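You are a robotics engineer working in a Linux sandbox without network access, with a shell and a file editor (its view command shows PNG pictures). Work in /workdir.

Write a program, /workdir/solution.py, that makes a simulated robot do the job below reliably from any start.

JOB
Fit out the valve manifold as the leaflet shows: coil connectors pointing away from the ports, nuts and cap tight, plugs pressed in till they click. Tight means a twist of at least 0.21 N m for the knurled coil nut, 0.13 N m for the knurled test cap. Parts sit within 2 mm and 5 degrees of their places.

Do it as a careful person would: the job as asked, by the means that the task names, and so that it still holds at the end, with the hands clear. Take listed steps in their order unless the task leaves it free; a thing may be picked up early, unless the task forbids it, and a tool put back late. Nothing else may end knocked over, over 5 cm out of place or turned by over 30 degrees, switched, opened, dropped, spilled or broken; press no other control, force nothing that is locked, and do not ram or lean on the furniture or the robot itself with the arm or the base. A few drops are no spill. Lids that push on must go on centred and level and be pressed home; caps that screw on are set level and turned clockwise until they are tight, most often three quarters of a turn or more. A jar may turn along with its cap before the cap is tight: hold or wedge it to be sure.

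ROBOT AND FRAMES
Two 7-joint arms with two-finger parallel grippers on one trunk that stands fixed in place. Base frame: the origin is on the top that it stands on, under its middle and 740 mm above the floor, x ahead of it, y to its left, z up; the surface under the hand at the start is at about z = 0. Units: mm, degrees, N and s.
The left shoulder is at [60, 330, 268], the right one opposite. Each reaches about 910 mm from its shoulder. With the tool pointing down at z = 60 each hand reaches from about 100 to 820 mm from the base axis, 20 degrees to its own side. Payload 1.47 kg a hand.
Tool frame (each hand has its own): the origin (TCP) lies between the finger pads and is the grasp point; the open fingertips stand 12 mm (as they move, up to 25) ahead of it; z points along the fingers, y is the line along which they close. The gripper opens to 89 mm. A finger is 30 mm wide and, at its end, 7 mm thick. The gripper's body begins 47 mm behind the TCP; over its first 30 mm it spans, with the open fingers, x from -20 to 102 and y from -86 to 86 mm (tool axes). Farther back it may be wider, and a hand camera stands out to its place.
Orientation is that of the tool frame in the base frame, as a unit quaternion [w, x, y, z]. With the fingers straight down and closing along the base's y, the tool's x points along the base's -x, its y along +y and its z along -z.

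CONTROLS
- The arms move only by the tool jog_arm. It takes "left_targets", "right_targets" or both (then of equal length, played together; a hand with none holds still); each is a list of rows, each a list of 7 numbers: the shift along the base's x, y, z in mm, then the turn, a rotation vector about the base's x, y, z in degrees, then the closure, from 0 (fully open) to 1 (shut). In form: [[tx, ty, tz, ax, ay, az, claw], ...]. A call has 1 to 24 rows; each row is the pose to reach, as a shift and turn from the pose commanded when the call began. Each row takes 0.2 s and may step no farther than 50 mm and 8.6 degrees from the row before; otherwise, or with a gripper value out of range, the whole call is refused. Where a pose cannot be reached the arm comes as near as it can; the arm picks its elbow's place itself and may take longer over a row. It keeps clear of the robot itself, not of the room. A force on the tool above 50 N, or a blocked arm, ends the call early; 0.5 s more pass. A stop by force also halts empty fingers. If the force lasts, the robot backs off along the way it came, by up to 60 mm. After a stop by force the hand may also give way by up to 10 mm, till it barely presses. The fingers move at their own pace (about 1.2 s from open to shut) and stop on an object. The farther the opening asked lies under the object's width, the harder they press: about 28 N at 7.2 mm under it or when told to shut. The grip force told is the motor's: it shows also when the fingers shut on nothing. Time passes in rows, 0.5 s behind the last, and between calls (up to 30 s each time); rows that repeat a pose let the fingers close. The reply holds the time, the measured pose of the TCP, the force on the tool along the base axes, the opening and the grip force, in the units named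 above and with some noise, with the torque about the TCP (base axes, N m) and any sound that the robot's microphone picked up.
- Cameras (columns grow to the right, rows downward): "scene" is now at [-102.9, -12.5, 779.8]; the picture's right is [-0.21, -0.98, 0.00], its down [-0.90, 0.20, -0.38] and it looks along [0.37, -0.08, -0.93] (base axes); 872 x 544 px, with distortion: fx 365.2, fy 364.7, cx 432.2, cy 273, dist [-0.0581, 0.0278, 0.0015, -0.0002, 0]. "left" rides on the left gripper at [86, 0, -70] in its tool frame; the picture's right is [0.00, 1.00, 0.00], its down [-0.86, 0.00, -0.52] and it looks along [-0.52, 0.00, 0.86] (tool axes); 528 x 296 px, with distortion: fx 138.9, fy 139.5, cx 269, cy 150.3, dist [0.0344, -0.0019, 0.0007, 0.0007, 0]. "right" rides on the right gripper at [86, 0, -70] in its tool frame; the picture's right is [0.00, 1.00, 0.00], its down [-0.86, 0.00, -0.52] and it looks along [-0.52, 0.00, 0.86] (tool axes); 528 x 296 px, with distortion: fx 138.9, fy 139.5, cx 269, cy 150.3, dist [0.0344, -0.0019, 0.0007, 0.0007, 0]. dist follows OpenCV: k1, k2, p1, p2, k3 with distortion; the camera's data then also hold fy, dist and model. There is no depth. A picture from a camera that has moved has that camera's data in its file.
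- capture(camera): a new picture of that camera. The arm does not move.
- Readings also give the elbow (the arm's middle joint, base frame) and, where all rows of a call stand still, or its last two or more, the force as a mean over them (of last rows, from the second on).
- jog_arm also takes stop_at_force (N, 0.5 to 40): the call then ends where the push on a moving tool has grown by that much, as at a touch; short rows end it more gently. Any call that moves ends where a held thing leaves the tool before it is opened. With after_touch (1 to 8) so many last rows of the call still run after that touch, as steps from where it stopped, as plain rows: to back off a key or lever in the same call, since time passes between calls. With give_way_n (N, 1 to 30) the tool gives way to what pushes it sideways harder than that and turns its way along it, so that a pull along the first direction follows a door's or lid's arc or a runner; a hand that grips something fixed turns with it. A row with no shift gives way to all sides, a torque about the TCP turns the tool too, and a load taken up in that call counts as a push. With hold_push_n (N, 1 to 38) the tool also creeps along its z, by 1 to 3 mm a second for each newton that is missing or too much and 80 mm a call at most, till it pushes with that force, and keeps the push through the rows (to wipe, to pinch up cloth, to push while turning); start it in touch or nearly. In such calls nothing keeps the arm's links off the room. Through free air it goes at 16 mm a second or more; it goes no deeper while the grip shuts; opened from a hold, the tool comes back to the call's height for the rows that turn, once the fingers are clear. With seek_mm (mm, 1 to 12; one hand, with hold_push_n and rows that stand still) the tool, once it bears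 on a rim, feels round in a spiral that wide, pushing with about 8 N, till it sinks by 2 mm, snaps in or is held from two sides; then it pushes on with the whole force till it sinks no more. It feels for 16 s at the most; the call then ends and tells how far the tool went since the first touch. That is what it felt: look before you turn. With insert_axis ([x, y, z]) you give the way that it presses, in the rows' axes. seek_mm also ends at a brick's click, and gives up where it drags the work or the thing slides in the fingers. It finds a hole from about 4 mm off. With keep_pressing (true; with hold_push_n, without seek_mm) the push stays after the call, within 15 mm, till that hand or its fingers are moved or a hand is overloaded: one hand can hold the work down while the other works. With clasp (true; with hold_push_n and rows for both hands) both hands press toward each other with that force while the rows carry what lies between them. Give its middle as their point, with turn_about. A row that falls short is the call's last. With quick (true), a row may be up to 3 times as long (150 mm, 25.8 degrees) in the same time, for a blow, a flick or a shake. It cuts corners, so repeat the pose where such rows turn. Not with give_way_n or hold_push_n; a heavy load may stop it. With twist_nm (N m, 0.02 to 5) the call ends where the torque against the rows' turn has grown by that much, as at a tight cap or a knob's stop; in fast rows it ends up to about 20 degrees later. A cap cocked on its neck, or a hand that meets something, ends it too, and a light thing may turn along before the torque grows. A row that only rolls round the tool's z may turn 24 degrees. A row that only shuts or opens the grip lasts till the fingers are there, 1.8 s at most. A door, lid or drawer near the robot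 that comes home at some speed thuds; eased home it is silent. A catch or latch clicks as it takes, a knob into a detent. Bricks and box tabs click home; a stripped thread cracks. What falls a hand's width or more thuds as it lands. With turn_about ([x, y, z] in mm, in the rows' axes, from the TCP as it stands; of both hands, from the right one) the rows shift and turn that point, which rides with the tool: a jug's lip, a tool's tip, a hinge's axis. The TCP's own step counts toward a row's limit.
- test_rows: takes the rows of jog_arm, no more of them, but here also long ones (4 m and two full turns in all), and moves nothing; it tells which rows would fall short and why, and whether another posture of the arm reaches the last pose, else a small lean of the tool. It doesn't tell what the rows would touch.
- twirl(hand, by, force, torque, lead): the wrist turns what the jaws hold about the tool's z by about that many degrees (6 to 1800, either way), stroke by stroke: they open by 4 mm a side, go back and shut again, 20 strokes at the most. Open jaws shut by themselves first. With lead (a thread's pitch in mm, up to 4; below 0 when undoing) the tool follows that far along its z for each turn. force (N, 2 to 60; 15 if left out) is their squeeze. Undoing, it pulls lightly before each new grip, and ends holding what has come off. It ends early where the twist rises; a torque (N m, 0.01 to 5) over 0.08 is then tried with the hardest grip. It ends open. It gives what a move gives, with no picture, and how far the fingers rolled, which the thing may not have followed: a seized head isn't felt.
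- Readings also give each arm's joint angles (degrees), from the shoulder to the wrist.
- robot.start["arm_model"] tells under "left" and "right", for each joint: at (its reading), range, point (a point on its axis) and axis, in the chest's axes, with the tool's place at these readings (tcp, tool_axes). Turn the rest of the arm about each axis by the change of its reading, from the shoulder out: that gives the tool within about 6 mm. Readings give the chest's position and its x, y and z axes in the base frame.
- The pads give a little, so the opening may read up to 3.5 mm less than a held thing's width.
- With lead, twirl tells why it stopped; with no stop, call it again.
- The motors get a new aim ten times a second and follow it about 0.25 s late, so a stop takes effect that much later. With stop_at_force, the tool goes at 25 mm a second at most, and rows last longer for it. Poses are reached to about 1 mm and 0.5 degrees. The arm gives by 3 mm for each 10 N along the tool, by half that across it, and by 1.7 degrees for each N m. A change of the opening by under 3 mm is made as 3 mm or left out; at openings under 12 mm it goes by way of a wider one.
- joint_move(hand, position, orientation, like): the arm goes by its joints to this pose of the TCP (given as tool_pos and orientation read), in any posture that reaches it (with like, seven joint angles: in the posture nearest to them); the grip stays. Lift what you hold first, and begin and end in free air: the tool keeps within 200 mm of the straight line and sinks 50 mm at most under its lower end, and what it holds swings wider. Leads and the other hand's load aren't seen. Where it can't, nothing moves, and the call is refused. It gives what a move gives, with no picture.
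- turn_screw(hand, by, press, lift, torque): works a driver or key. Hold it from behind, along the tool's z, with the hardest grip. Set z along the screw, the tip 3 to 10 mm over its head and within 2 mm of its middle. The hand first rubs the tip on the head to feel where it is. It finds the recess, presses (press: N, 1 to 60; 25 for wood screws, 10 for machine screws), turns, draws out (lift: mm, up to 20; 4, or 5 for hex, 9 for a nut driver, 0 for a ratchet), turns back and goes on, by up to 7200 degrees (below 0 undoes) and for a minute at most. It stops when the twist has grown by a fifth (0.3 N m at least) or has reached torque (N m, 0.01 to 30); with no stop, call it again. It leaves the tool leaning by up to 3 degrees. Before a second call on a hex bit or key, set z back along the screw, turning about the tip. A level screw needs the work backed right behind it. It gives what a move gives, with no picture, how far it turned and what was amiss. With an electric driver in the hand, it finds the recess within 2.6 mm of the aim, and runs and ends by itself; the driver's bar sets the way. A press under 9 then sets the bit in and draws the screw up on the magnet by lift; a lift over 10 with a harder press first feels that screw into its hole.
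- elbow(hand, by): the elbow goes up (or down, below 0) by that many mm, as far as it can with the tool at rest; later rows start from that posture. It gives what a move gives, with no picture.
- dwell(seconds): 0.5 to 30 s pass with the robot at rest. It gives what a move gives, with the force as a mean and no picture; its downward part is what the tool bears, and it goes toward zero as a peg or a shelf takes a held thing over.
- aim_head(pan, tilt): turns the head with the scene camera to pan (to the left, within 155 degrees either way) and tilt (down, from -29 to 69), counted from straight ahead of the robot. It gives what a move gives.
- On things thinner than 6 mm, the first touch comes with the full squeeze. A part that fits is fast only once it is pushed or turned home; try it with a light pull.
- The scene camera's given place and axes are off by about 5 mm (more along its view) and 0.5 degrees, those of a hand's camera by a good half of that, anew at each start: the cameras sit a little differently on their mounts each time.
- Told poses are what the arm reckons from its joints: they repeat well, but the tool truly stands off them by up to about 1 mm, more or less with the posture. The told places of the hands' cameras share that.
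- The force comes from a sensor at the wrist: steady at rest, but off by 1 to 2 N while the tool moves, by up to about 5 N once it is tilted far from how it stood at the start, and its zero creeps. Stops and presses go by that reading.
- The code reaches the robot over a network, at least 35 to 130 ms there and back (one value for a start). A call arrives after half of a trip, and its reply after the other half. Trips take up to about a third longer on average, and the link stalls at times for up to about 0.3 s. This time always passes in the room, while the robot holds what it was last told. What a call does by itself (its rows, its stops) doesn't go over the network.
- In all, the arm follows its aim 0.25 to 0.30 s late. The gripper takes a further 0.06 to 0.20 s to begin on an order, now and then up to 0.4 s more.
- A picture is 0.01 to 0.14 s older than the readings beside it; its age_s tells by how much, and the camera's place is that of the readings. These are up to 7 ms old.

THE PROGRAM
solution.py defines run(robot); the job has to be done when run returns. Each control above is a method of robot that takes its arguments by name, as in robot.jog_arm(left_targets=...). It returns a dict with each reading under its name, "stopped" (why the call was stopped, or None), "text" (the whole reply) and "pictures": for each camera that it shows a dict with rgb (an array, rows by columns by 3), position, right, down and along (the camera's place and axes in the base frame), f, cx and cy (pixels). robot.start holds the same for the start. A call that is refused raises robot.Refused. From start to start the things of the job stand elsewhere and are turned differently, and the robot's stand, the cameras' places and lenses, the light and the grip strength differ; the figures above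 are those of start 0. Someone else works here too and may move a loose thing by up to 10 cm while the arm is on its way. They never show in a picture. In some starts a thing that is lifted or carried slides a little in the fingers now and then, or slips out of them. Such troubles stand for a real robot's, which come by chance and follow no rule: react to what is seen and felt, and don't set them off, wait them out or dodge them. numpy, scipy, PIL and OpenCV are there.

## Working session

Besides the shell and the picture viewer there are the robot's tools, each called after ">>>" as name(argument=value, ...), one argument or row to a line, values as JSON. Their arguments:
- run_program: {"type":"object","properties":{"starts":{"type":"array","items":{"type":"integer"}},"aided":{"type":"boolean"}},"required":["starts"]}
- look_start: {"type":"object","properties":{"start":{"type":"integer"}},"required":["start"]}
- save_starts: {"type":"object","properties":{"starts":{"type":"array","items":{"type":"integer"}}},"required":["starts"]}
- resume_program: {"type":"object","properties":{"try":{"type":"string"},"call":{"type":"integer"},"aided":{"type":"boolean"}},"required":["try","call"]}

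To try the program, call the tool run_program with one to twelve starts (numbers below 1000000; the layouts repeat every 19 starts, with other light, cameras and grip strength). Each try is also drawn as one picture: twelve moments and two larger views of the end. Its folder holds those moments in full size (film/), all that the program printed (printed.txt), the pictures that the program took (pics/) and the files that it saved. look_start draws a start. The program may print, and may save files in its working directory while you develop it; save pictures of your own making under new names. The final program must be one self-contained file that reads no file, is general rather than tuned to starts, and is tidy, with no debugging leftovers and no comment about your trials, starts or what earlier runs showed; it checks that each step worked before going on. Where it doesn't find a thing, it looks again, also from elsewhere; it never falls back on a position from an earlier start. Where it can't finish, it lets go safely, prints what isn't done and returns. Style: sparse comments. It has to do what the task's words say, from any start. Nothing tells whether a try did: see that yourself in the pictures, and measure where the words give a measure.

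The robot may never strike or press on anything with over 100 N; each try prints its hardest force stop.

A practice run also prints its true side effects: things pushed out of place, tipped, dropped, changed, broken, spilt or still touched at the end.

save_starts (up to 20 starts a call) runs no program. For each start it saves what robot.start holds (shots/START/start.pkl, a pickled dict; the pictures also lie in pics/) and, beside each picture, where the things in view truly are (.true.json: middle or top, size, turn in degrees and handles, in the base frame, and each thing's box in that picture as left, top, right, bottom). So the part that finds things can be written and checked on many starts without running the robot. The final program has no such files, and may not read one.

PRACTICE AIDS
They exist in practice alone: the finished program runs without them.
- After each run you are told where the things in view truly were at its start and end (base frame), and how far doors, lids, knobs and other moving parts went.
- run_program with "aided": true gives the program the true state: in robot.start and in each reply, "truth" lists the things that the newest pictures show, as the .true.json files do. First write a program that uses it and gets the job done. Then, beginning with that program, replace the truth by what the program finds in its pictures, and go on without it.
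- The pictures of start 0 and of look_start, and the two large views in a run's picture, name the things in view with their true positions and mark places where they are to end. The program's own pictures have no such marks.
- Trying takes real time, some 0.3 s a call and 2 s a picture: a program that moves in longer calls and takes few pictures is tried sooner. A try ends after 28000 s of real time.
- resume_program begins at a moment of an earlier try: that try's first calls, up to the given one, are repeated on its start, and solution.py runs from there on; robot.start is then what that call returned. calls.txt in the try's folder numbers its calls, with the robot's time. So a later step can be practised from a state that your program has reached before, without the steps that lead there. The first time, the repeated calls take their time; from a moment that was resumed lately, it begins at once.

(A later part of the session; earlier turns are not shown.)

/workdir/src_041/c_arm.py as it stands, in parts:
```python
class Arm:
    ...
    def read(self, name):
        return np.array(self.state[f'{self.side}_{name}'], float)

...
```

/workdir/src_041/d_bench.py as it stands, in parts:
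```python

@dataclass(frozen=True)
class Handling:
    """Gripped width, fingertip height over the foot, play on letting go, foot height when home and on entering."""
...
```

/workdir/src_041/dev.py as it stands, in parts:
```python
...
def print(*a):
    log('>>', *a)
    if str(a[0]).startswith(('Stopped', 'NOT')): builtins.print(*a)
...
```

```bash
cd /workdir && sed -n 960,1533p solution.py
```

```text
            x, y = np.clip(self.manifold.origin[0] + 55, *LANE), self.manifold.origin[1]
            views = []
            for z, swing in ((TRAVEL_Z, 180), (TRAVEL_Z, 280), (140, 230), (140, 130), (TRAVEL_Z, 80)):
                arm.follow([[x, y, z, swing, 0]] if views else arm.route([x, y, z, swing, 0]))
                views.append(self.view(arm, self.furniture))
            rough = likeliest(find_manifold(view, [self.manifold.yaw]) for view in views)
            manifold, error = fit_manifold(views, rough, 7, calibrate=True)
            if manifold.score > 0.5:
                arm.camera_error = error
                return manifold
            self.locate_manifold()
        raise Failure(f'the {arm.side} hand camera does not see the manifold')

    def track_manifold(self, arm):
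        """Measures the manifold anew from where the hand is; it can slide on the table."""
        view = self.view(arm, self.fitted + [arm.load])
        seen = likeliest(fit_manifold([view], self.manifold, reach)[0] for reach in (3, 7))
        if seen.score < 0.45:
            self.locate_manifold()
            raise Mishap('the manifold is not where it was')
        self.manifold = seen

    def plausible(self, part):
        return (-95 < part.centre[0] < 560 and abs(part.centre[1] - self.manifold.origin[1]) < 650
                and all(thing.distance(part.centre) > 6 for thing in self.fixtures))

    def note(self, view):
        """Brings the list of loose parts up to date with a picture; the closer look counts, or a clear coil."""
        visible = [part for part in self.loose if view.open_at(view.project(part.centre)) and view.covers(part.centre)]
        fresh = [part for part in find_parts(view, self.wanted, self.upset, visible) if self.plausible(part)]
        for part in fresh:
            if any(norm(part.centre - old.centre) < 20 and part.grain > 0.85 * old.grain for old in self.doubted):
                part.score *= 0.6
        kept, coils = [], [part for part in fresh if part.kind == 'coil' and part.score > 0.7]
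        for part in self.loose:
            if part.kind != 'coil' and any(coil.distance(part.centre) < 4 for coil in coils):
                continue
            confirmed = part.grain == 0 and any(norm(part.centre - new.centre) < 22 for new in fresh)
            if part not in visible or view.grain(part.centre) > max(1.25 * part.grain, 0 if confirmed else 2.0):
                kept.append(part)
        self.loose = kept + [part for part in fresh if all(norm(part.centre - old.centre) > 22 for old in kept)]

    def matching(self, seat, score=0.0):
        return [part for part in self.loose
                if (part.kind, part.colour) == (seat.kind, seat.colour) and part.score > score]

    def lookouts(self, screens=None):
        """Takes one new look after another, with the head and with the hands."""
        yield next(self.overviews(screens))
        for arm in self.arms[::-1 if self.manifold and self.manifold.origin[1] < 0 else 1]:
            self.use(arm)
            for x, y, swing in ((150, 690, 180), (330, 480, 180), (380, 150, 240), (230, 0, 180)):
                arm.travel([x, y * arm.sign, 280, 180 + (swing - 180) * arm.sign, 0])
                yield self.view(arm, screens)
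        yield from self.overviews(screens)

    def search(self, seat):
        """Lists of loose parts that could go on this seat: known ones, those of further looks, doubtful ones."""
        sure = 0.7 if seat.colour == 'grey' and seat.kind not in self.upset else 0.55
        yield self.matching(seat, sure)
        for view in self.lookouts():
            self.note(view)
            yield self.matching(seat, sure)
        self.upset.add(seat.kind)
        yield self.matching(seat)


@dataclass
class Move:
    cost: float
    arm: Arm = None
    part: Thing = None
    pick: np.ndarray = None
    place: np.ndarray = None
    stroke: float = 0.0
    home: bool = False
    opening: float = 0.0  # given only where the part is gripped anyhow


def cheapest(moves):
    return min(moves, key=lambda move: move.cost, default=Move(np.inf))


class Planner:
    """Chooses the arm and the hand poses that take a part to its place with the most room to spare."""

    def __init__(self, bench):
        self.bench = bench
        self.tested, self.shunned = [], []

    @staticmethod
    def grasps(arm, thing, tilt):
        handling = HANDLING[thing.kind]
        yaws, heights = bearing(thing.origin[:2] - arm.base) + np.linspace(*SWING, 21), np.full(21, handling.fingertips)
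        if thing.kind == 'coil':
            yaws, heights = thing.yaw + np.array([0, 180, 90, 270]), np.repeat([handling.fingertips, OVER_CONNECTOR], 2)
        # Right beside its own base the hand has to stay farther out and use the edge of the pads.
        edge = np.clip(101 - norm(thing.origin[:2] - arm.base), 0, 10)
        pinch = np.array([-0.15 * tilt - edge, 0, fingertip(handling.width)])
        heights = heights + (15 + np.sign(tilt) * pinch[0]) * abs(heading(tilt)[1])
        positions = thing.origin + np.outer(heights, [0, 0, 1]) - tool_axes(yaws, tilt) @ pinch
        return arm.poses(positions, yaws, tilt)

    def costs(self, arm, poses, opening, part):
        wrists = arm.wrists(poses)
        span, off_middle = norm(wrists - arm.shoulder), np.abs(poses[:, 3] - 180) / (180 - SWING[0])
        costs = (np.maximum(150 - span, 0) / 30) ** 2 + (np.maximum(span - 600, 0) / 30) ** 2 + 0.2 * off_middle ** 4
        costs += 4 * off_middle * np.clip((175 - norm(poses[:, :2] - arm.base)) / 80, 0, 1)
        costs += np.clip(-arm.sign * poses[:, 1] / 80, 0, 1) * np.clip((190 - poses[:, 0]) / 60, 0, 1)
        costs[(span < 100) | (span > 650) | (off_middle > 1.04)] = np.inf
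        for tested_arm, pose, reached in self.tested:
            if tested_arm is arm and not reached:
                costs += np.where(self.alike(poses, pose), np.inf, 0.4 * (norm(poses[:, :3] - pose[:3]) < 25))
        costs += sum(1.5 * self.alike(poses, pose) for shunned_arm, pose in self.shunned if shunned_arm is arm)
        live = np.isfinite(costs)
        if not live.any():
            return costs
        axes = tool_axes(arm.yaw(poses[live]), poses[live, 4])
        points = poses[live, None, :3] + hand_points(opening) @ axes.transpose(0, 2, 1)
        costs[live] += np.where(points[..., 2].min(1) < 0.5, np.inf, 0)
        shoulders = [Thing('shoulder', np.r_[other.base, 0]) for other in self.bench.arms if other is not arm]
        fitted = self.bench.fitted
        for thing in self.bench.fixtures + shoulders + fitted + self.bench.loose:
            least, ample = CLEARANCE.get(thing.kind, (0.5, 4) if thing in fitted else (1.5, 14))
            if thing not in self.bench.furniture + shoulders:
                costs[thing.distance(wrists) < 70 + 45 * (thing.kind == 'manifold') * (abs(poses[:, 4]) > 40)] = np.inf
            if thing is part or thing.distance(poses[:, :3]).min() > (350 if thing.kind in CLEARANCE else 180):
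                continue
            top = max(hull[:, 2].max() for hull in thing.hulls())
            low = points[:, points[..., 2].min(0) < top + ample]
            gap = thing.distance(low).min(1, initial=np.inf)
            costs[live] += np.where(gap < least, np.inf, 1.5 * np.clip((ample - gap) / (ample - least), 0, 1) ** 2)
        return costs

    @staticmethod
    def alike(poses, pose):
        apart = np.abs(poses - pose)
        return (norm(apart[..., :3]) < 20) & (apart[..., 3] < 22) & (apart[..., 4] < 4)

    def options(self, thing, part, seated=False):
        """For each arm and tilt: the poses at the thing, their costs, and the stroke that turning is free for."""
        handling, table = HANDLING[thing.kind], {}
        for arm in self.bench.arms:
            for tilt in TILTS:
                poses, stroke = self.grasps(arm, thing, tilt), 0.0
                costs = self.costs(arm, poses, handling.release if seated else handling.opening, part)
                if seated and handling.thread:
                    strokes = np.zeros(len(poses))
                    for i in range(1, len(poses)):
                        free = max(costs[i - 1:i + 1]) < costs.min() + 1.5
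                        strokes[i] = free * (strokes[i - 1] + poses[i, 3] - poses[i - 1, 3])
                    stroke = strokes.max()
                    costs = np.where((strokes == stroke) & (stroke > 50), costs.min() + 60 / max(stroke, 1), np.inf)
                if thing.kind == 'coil':
                    costs[2:] += np.inf if seated or abs(tilt) > 15 else 0.5 + 0.04 * abs(tilt)
                lean = (0.15 if handling.thread else 0.06) if seated else 0.012
                table[arm, tilt] = poses, costs + lean * abs(tilt), stroke
        return table

    @staticmethod
    def pair(part, picks, places):
        moves = []
        for (arm, tilt), (poses, costs, _) in picks.items():
            goals, goal_costs, stroke = places[arm, tilt]
            totals = costs[:, None] + goal_costs + 0.25 * arm.parked
            if part.kind == 'coil':
                totals[~np.eye(4, dtype=bool)] = np.inf
            totals += 0.0003 * np.abs(poses[:, None, 3] - goals[:, 3])
            i, j = np.unravel_index(totals.argmin(), totals.shape)
            moves.append(Move(totals[i, j], arm, part, poses[i], goals[j], stroke))
        return cheapest(moves)

    def spots(self, part):
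        """Some free places on the table."""
        grid = np.array([(x, y, 0.0) for x in range(220, 400, 40) for y in range(-480, 481, 30)])
        things = [thing for thing in self.bench.fixtures + self.bench.loose if thing is not part]
        room = np.min([thing.distance(grid + [0, 0, 2]) for thing in things], 0)
        merit = np.minimum(room, 75) - 0.03 * norm(grid - part.origin * [1, 1, 0]) - 0.05 * np.abs(grid[:, 1])
        spots = []
        for _ in range(3 if part.upright else 5):
            spots.append(grid[merit.argmax()])
            merit[norm(grid - spots[-1]) < 130] = -np.inf
        return np.array(spots)

    def transfer(self, parts, seat):
        """The cheapest move of an upright part to the seat, or to a free spot where it can be gripped anew."""
        places = self.options(seat, None, seated=True)
        picks = {part: self.options(part, part) for part in parts}
        moves = [replace(cheapest(self.pair(part, picks[part], places) for part in parts), home=True)]

        def least(table):
            return min(costs.min() for _, costs, _ in table.values())

        part = min(parts, key=lambda part: least(picks[part]))
        if moves[0].cost > least(picks[part]) + least(places) + 1.1:
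            for spot in self.spots(part):
                for yaw in (0,) if part.round else (0, 90, -90):
                    there = self.options(Thing(part.kind, spot, spin(yaw)), part)
                    moves.append(self.pair(part, picks[part], there))
                    moves[-1].cost += 0.8 + self.pair(part, there, places).cost
        return cheapest(moves)

    @staticmethod
    def clasp(arm, part, yaw, tilt, end):
        """The pose that grips a fallen part as deeply as the table allows at both tilts, and that depth."""
        frames, offsets = (tool_axes(yaw, tilt), tool_axes(yaw, end)), np.linspace(-10, 10, 21)
        turned = part.moved(np.r_[0, 0, 0, (end - tilt) * frames[0][:, 1]])
        heights = part.centre[2] - 2, turned.centre[2] - turned.lowest + 3
        depths = np.min([(height - 15 * abs(axes[2, 0]) - offsets * axes[2, 0]) / -axes[2, 2]
                         for height, axes in zip(heights, frames)], 0).clip(None, 8)
        i = (depths - 0.1 * np.abs(offsets)).argmax()
        position = part.centre - frames[0] @ [offsets[i], 0, fingertip(handling_of(part).width) - depths[i]]
        return arm.poses(position, yaw, tilt), depths[i]

    @staticmethod
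    def landings(arm, held, tilt, spots):
        """Poses at this tilt that put the held thing down on the spots."""
        axes = tool_axes(0, tilt)
        height = max(-held.placed(np.zeros(3), axes).lowest, 2 + 15 * abs(axes[2, 0]) - 25 * axes[2, 2])
        yaws = (bearing(spots[:, :2] - arm.base)[:, None] + np.linspace(*SWING, 11)).ravel()
        positions = (np.repeat(spots, 11, 0) - tool_axes(yaws, tilt) @ held.centre) * [1, 1, 0] + [0, 0, height]
        return arm.poses(positions, yaws, tilt)

    def tumble(self, part):
        """The cheapest move that tips a fallen part toward upright, or takes it to where that can be done."""
        (line, angle), opening, spots = hinge(part), handling_of(part).opening, self.spots(part)
        leans = [(low, low + angle) for low in (-38, -30, -22) if low + angle < 61]
        ways = [(bearing(line) - 90 + turn, leans) for turn in (range(0, 360, 45) if part.round else (0,))]
        ways += [(yaw + 180, [lean[::-1] for lean in leans]) for yaw, _ in ways]
        moves = []
        for arm in self.bench.arms:
            for yaw, leans in ways:
                for tilt, end in [*leans, (0, 0), (-25, -25)]:
                    pick, depth = self.clasp(arm, part, yaw, tilt, end)
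                    cost = self.costs(arm, pick[None], opening, part)[0] + (0.15 * (8 - depth) if end != tilt else 4)
                    if cost < cheapest(moves).cost:
                        places = self.landings(arm, part.relative(*arm.frame(pick)), end, spots)
                        totals = cost + self.costs(arm, places, opening, part)
                        if end == tilt:
                            totals += self.costs(arm, places + [0, 0, 8, 0, leans[0][0] - tilt], opening, part)
                        moves.append(Move(totals.min(), arm, part, pick, places[totals.argmin()]))
        return cheapest(moves)

    def fetch(self, part):
        """The cheapest move that takes a part out of a tight corner, gripped anyhow."""
        moves, spots, width = [], self.spots(part), handling_of(part).width
        ways = [(np.arange(0, 360, 10), width, width + 16, [0])]
        if part.kind == 'coil':
            ways = [(bearing(axis) + np.array([-90, 90]), width, width + 12, [0, 10, 20, 28])
                    for axis, width in zip(part.axes.T, (38, 38, 44)) if abs(axis[2]) < 0.5]
        for arm, (yaws, width, opening, rises), tilt in product(self.bench.arms, ways, (0, -20, 20, -35, 35, -50, 50)):
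            yaws, offsets, rises = (grid.ravel() for grid in np.meshgrid(yaws, [-10, 0, 10], rises))
            axes, (cos, sin) = tool_axes(yaws, tilt), heading(tilt)
            depths = (part.centre[2] - MAT - 2 - rises - 15 * abs(sin) - offsets * sin) / cos
            pinches = np.c_[offsets, 0 * offsets, fingertip(width) - depths]
            picks = arm.poses(part.centre - np.einsum('nij,nj->ni', axes, pinches), yaws, tilt)
            costs = self.costs(arm, picks, opening, part) + 0.04 * np.abs(offsets) + 0.01 * abs(tilt)
            if part.kind == 'coil':
                fingers = picks[:, None, :3] + hand_points(width + 3) @ axes.transpose(0, 2, 1)
                costs[part.distance(fingers).min(1) < 0.5] = np.inf
                depths += 15
            costs += np.where(depths < 1, np.inf, 0.2 * np.maximum(6 - depths, 0))
            if costs.min() < cheapest(moves).cost:
                pick = picks[costs.argmin()]
                places = self.landings(arm, part.relative(*arm.frame(pick)), tilt, spots)
                totals = costs.min() + self.costs(arm, places, opening, part)
                moves.append(Move(totals.min(), arm, part, pick, places[totals.argmin()], opening=opening))
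        return cheapest(moves)

    def sidelong(self, arm, above):
        """A pose from which the camera sees what lies below from another side."""
        poses = np.r_[above[:4], np.clip(above[4], -30, 0)] + np.outer([0, -40, 40, -70, 70], [0, 0, 0, 1, 0])
        return poses[(self.costs(arm, poses, round(arm.opening), None) + [3, 1, 1, 0, 0]).argmin()]

    def reaches(self, arm, pose, stroke=0.0):
        for tested_arm, tested, reached in self.tested:
            if tested_arm is arm and self.alike(pose, tested):
                return reached
        reached = arm.can_follow([*arm.route(pose), pose - [0, 0, 0, stroke, 0]])
        if not reached and not arm.parked:
            arm.park()
            return self.reaches(arm, pose, stroke)
        self.tested.append((arm, pose, reached))
        return reached

    def plan(self, parts, seat):
        """The next move that brings one of the parts nearer to the seat, or None."""
        upright = [part for part in parts if part.upright]
        for _ in range(24):
            move = self.transfer(upright, seat) if upright else Move(np.inf)
            if np.isinf(move.cost):
                move = cheapest(self.tumble(part) for part in parts if not part.upright)
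            if np.isinf(move.cost):
                move = cheapest(map(self.fetch, parts))
            if np.isinf(move.cost):
                return None
            self.bench.use(move.arm)
            if self.reaches(move.arm, move.pick) and self.reaches(move.arm, move.place, move.stroke):
                return move
        return None

    def aside(self, arm):
        """A pose that puts what the hand holds down on a free spot."""
        poses = self.landings(arm, arm.held, arm.pose[4], self.spots(arm.load))
        costs = self.costs(arm, poses, handling_of(arm.load).opening, None)
        return next((pose for pose in poses[costs.argsort()[:8]] if self.reaches(arm, pose)), poses[costs.argmin()])


class Fitter:
    def __init__(self, robot):
        self.bench = Bench(robot)
        self.planner = Planner(self.bench)
        self.glances = []

    def is_ambiguous(self, kind):
        return kind == 'coil' or kind in self.bench.upset

    def approach(self, seat):
        """Looks down on a part for the seat and plans its move from what is seen there."""
        for arm in self.bench.arms:
            if arm.contorted:
                arm.park()
        move = next(filter(None, (self.planner.plan(parts, seat) for parts in self.bench.search(seat))), None)
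        if not move:
            raise Mishap(f'no {seat.kind} was found that a hand can take')
        arm, above, self.glances = move.arm, raised(move.pick, TRAVEL_Z - move.pick[2]), []
        arm.grip(move.opening or handling_of(move.part).opening)
        for pose in [self.planner.sidelong(arm, above), above] if self.is_ambiguous(seat.kind) else [above]:
            arm.travel(pose)
            self.glances.append(self.bench.view(arm))
        self.bench.note(self.glances[-1])
        near = [part for part in self.bench.matching(seat) if norm(part.centre - move.part.centre) < 25]
        if not near:
            self.bench.doubted.append(move.part)
        move = self.planner.plan(near, seat)
        if not move:
            raise Mishap('the part is not where it was seen')
        return move

    def examine(self, arm, expected):
        """Measures the part from close by, unless it is hidden there, and makes sure that it lies as expected."""
        view = self.bench.view(arm)
        self.bench.loose.remove(expected)
        part = rate(view, fit(view, expected, (5.0, 3.0, 1.5, 1.5)))
        if part.score < 0.45 and view.open_at(view.project(np.vstack(expected.hulls()))).mean() < 0.75:
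            return expected
        if self.is_ambiguous(expected.kind):
            earlier = (*self.glances, *expected.views[:4])
            other = identify(view, part.centre, self.bench.wanted, self.bench.upset, earlier)
            if other and other.score > rate(view, part, earlier).score + 0.01 and not other.lies_like(part):
                self.bench.loose.append(replace(other, grain=0.0, views=(view, *earlier)))
                raise Mishap('the part lies otherwise than it seemed')
        if part.score < 0.45 or norm(part.centre - expected.centre) > 6 or part.colour != expected.colour:
            self.bench.doubted.append(expected)
            raise Mishap('the part is not where it was seen')
        return part

    def grasp(self, move):
        arm, handling = move.arm, handling_of(move.part)
        arm.grip(move.opening or handling.opening)
        if not arm.travel(raised(move.pick, 45)):
            self.planner.tested.insert(0, (arm, move.pick, False))
            raise Mishap('the hand did not get over the part')
        part = self.examine(arm, move.part)
        pose = self.aim(arm, move.pick, move.part.relative(*arm.frame(move.pick)), part)
        if not arm.follow([raised(pose, 30), pose], stop_at_force=6):
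            self.bench.upset.add(part.kind)
            if arm.state['stopped']:
                self.planner.shunned.append((arm, move.pick))
            else:
                self.planner.tested.insert(0, (arm, move.pick, False))
            raise Mishap('the hand did not get down to the part')
        arm.grip(0)
        # A coil that stands askew between the pads reads too wide.
        least, most = (-3, 0.7 if part.kind == 'coil' else 3) if part.upright else (-9, 3)
        if not (arm.width > 10 if move.opening else least < arm.width - handling.width < most):
            if arm.width > 10:
                self.bench.upset.add(part.kind)
            if part.kind == 'plug' and part.upright and arm.width > 17:
                # The fingers met the flange, so the plug stands on its head.
                self.bench.loose.append(replace(part.moved(np.r_[0, 0, 0, 0, 180, 0]), score=1.0, grain=0.0))
            raise Mishap('the fingers did not close on the part')
        held = part.relative(arm.position, arm.axes)
        arm.held = held.moved(np.r_[0, -held.centre[1], 0, 0, 0, 0])

    @staticmethod
    def aim(arm, pose, held, target):
        """The pose near this one at which the held thing is on the target."""
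        yaw = arm.yaw(pose)
        if not target.round:
            yaw += bearing(target.axes @ held.placed(*arm.frame(pose)).axes[0])
        return arm.poses(target.origin - tool_axes(yaw, pose[4]) @ held.origin, yaw, pose[4])

    def check_grip(self, arm):
        if arm.width < 10 or 'left the tool' in (arm.state['stopped'] or ''):
            self.bench.upset.add(arm.held.kind)
            arm.held = None
            raise Mishap('the part slipped out of the fingers')

    def check_carry(self, arm, arrived):
        self.check_grip(arm)
        if not arrived:
            raise Mishap('the hand did not get to its place')

    @staticmethod
    def release(arm, opening):
        arm.grip(opening)
        arm.held = None
        arm.rise()

    def set_down(self, arm, pose):
        self.check_carry(arm, arm.travel(raised(pose, 20)))
        arm.shift([0, 0, -26], stop_at_force=4)
        self.check_grip(arm)
        part = arm.load
        self.release(arm, arm.width + 16)
        self.bench.loose.append(replace(part.moved(np.r_[0, 0, -part.lowest, 0, 0, 0]), score=1.0))
        if abs(pose[4]) > 30:
            arm.park()

    def install(self, move, seat):
        arm, handling = move.arm, HANDLING[seat.kind]
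        lift = handling.entry - handling.seat + 14
        goal = self.aim(arm, move.place, arm.held, self.bench.on_manifold(seat))
        self.check_carry(arm, arm.travel(raised(goal, max(lift, 150 - goal[2]))))
        if arm.sign * (arm.read('elbow')[1] - arm.base[1]) < -120 and not arm.can_follow([goal]):
            raise Mishap("the head's mast is in the elbow's way")
        self.bench.track_manifold(arm)
        target = self.bench.on_manifold(seat)
        goal = self.aim(arm, move.place, arm.held, target)
        self.check_carry(arm, arm.follow([raised(goal, lift)]))
        arm.heard = ''
        arm.follow([raised(goal, lift - 6), raised(goal, -3)], stop_at_force=10 if seat.kind == 'coil' else 6)
        self.check_grip(arm)
        if handling.thread:
            self.start_thread(arm, goal, move.stroke)
            self.tighten(arm, goal, target, move.stroke)
        elif seat.kind == 'plug':
            self.press(arm, goal)
        else:
            self.slide(arm, goal)
        self.release(arm, handling.release)
        self.bench.filled.append(seat)

    def seek(self, arm):
        """Feels around for the opening that the part may have missed."""
        arm.jog([[0, 0, 0, 0, 0, 0, arm.claw]] * 3, hold_push_n=9, seek_mm=4, insert_axis=[0, 0, -1])
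        self.check_grip(arm)

    def slide(self, arm, goal):
        if arm.position[2] > goal[2] + 12:
            self.seek(arm)
            arm.shift([0, 0, goal[2] - 3 - arm.position[2]], stop_at_force=10)
        if arm.position[2] > goal[2] + 12:
            raise Mishap('the coil did not go down over its stem')

    def press(self, arm, goal):
        def clicked():
            return arm.heard.rfind('snap') > arm.heard.rfind('pop')

        if not clicked() and arm.position[2] > goal[2] + 5:
            self.seek(arm)
        for _ in range(12):
            if clicked() or arm.force[2] > 28:
                break
            arm.shift([0, 0, -2], step=1)
        if not clicked():
            raise Mishap('the plug did not click home')

    @staticmethod
    def is_fast(arm):
        """Tries the part with a light pull."""
        height = arm.position[2]
        for _ in range(4):
            arm.shift([0, 0, 2.5 + 0.35 * max(arm.force[2], 0)])
            if arm.position[2] > height + 2 or arm.force[2] < -3:
                break
        fast = arm.position[2] <= height + 2
        arm.shift([0, 0, 0.35 * arm.force[2] if fast else height - arm.position[2]])
        return fast

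    def start_thread(self, arm, goal, stroke):
        """Turns the part under a light push until it holds against a pull."""
        angle = min(stroke, 170)
        for attempt in range(3):
            if attempt:
                arm.shift([0, 0, 8])
                arm.turn(angle, arm.load.origin)
                arm.shift([0, 0, -16], stop_at_force=6)
            if attempt or arm.position[2] > goal[2] + HANDLING[arm.held.kind].thread + 1.3:
                self.seek(arm)
            arm.shift([0, 0, -1.8])
            arm.turn(-angle, arm.load.origin)
            self.check_grip(arm)
            if self.is_fast(arm):
                return
        self.bench.upset.add(arm.held.kind)
        raise Mishap('the thread did not catch')

    def tighten(self, arm, goal, target, stroke):
        """Screws the part down stroke by stroke, then slowly to well over its least torque."""
        handling, leaning = HANDLING[target.kind], abs(goal[4]) > 1
        stroke = min(stroke, 170) if leaning else stroke
        target = Thing(target.kind, np.r_[arm.load.origin[:2], target.origin[2]])
        held, arm.held = target.relative(*arm.frame(self.planner.grasps(arm, target, goal[4])[0])), None
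        snug, reserve = False, 0.085
        for _ in range(50):
            pivot = target.origin if leaning else None
            arm.opening = handling.release
            arm.turn(min(goal[3] - arm.pose[3], 50 if snug else 360), pivot)
            arm.grip(0, 0.8 * (raised(self.aim(arm, arm.pose, held, target), 1.5)[:3] - arm.position))
            if abs(arm.width - handling.width) > 5:
                break
            centre = arm.position + arm.axes @ held.origin
            if not snug:
                snug = bool(arm.turn(-stroke, pivot, twist_nm=0.08))
            elif arm.turn(-50, pivot, step=2.5, twist_nm=handling.torque + reserve):
                return
            else:
                # Either it was not snug yet or the pads slip at that torque.
                snug, reserve = False, max(0.7 * reserve, 0.02)
            target.origin[:2] += 0.5 * ((centre + arm.position + arm.axes @ held.origin) / 2 - target.origin)[:2]
        raise Failure(f'the {target.kind} did not get tight')

    def free_hands(self):
        """Takes the hands up out of the work and puts down what they hold."""
        for arm in self.bench.arms:
            if arm.held and arm.position[2] < TRAVEL_Z - 5 and arm.shift([0, 0, 15], stop_at_force=25):
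                arm.held = None
            if not arm.held:
                arm.grip(max(arm.opening, arm.width + 6 * (arm.opening == 0)))
            arm.rise()
        for arm in self.bench.arms:
            if arm.held:
                try:
                    self.set_down(arm, self.planner.aside(arm))
                except Mishap:
                    if arm.held:
                        arm.shift([0, 0, -arm.load.lowest - 5], stop_at_force=4)
                        self.release(arm, arm.width + 16)

    def fit(self, kind, colour, place):
        seat = Thing(kind, np.r_[place, HANDLING[kind].seat], colour=colour)
        trouble = f'the {kind} did not come upright'
        for _ in range(20):
            try:
                move = self.approach(self.bench.on_manifold(seat))
                self.grasp(move)
                if move.home:
                    return self.install(move, seat)
                self.set_down(move.arm, move.place)
            except Mishap as mishap:
                trouble = mishap
                self.recover()
        raise Failure(trouble)

    def recover(self):
        self.free_hands()
        for arm in self.bench.arms:
            if not arm.parked:
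                self.bench.note(self.bench.view(arm))


def run(robot):
    fitter, steps = Fitter(robot), list(LEAFLET_STEPS)
    try:
        fitter.bench.survey()
        while steps:
            fitter.fit(*steps[0])
            steps.pop(0)
    except (Failure, robot.Refused) as failure:
        fitter.free_hands()
        print(f'Stopped: {failure}. Not done:', ', '.join(f'{colour} {kind}' for kind, colour, _ in steps))
    fitter.bench.use(None)
```

```bash
cd /workdir && grep MISHAP runs/041_start*/out.txt | cut -c1-220; ls runs/041_start63
```

```text
runs/041_start83/out.txt:>> MISHAP the part is not where it was seen
runs/041_start84/out.txt:>> MISHAP the part slipped out of the fingers
runs/041_start84/out.txt:>> MISHAP the part lies otherwise than it seemed
runs/041_start86/out.txt:>> MISHAP the hand did not get over the part
runs/041_start87/out.txt:>> MISHAP the coil did not go down over its stem
runs/041_start89/out.txt:>> MISHAP the part is not where it was seen
runs/041_start90/out.txt:>> MISHAP the part is not where it was seen
runs/041_start91/out.txt:>> MISHAP the part slipped out of the fingers
runs/041_start91/out.txt:>> MISHAP the part lies otherwise than it seemed
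runs/041_start92/out.txt:>> MISHAP the part lies otherwise than it seemed
runs/041_start93/out.txt:>> MISHAP the part is not where it was seen
runs/041_start93/out.txt:>> MISHAP the part lies otherwise than it seemed
calls.txt
film
film.png
log.pkz
out.txt
pics
printed.txt
solution.py
```

```bash
cd /workdir && tail -c 120 src/c_arm.py | cat -A | tail -5; head -3 src/d_bench.py | cat -A; python - <<'E'
import re
p='src/c_arm.py'
s=open(p).read()
open(p,'w').write(s.rstrip('\n')+'\n')
E
./build.sh final; python - <<'E'
s=open('/workdir/solution.py').read()
print(s.count('\n\n\n\n'))
i=s.index('@dataclass(frozen=True)\nclass Handling')
print(repr(s[i-60:i+20]))
E
```

```text
     if self.contorted and not self.state['stopped']:$
                self.straighten()$
            self.parked = True$
$
$
$
@dataclass(frozen=True)$
1532 solution.py
0
'         self.straighten()\n            self.parked = True\n\n\n@dataclass(frozen=Tr'
```

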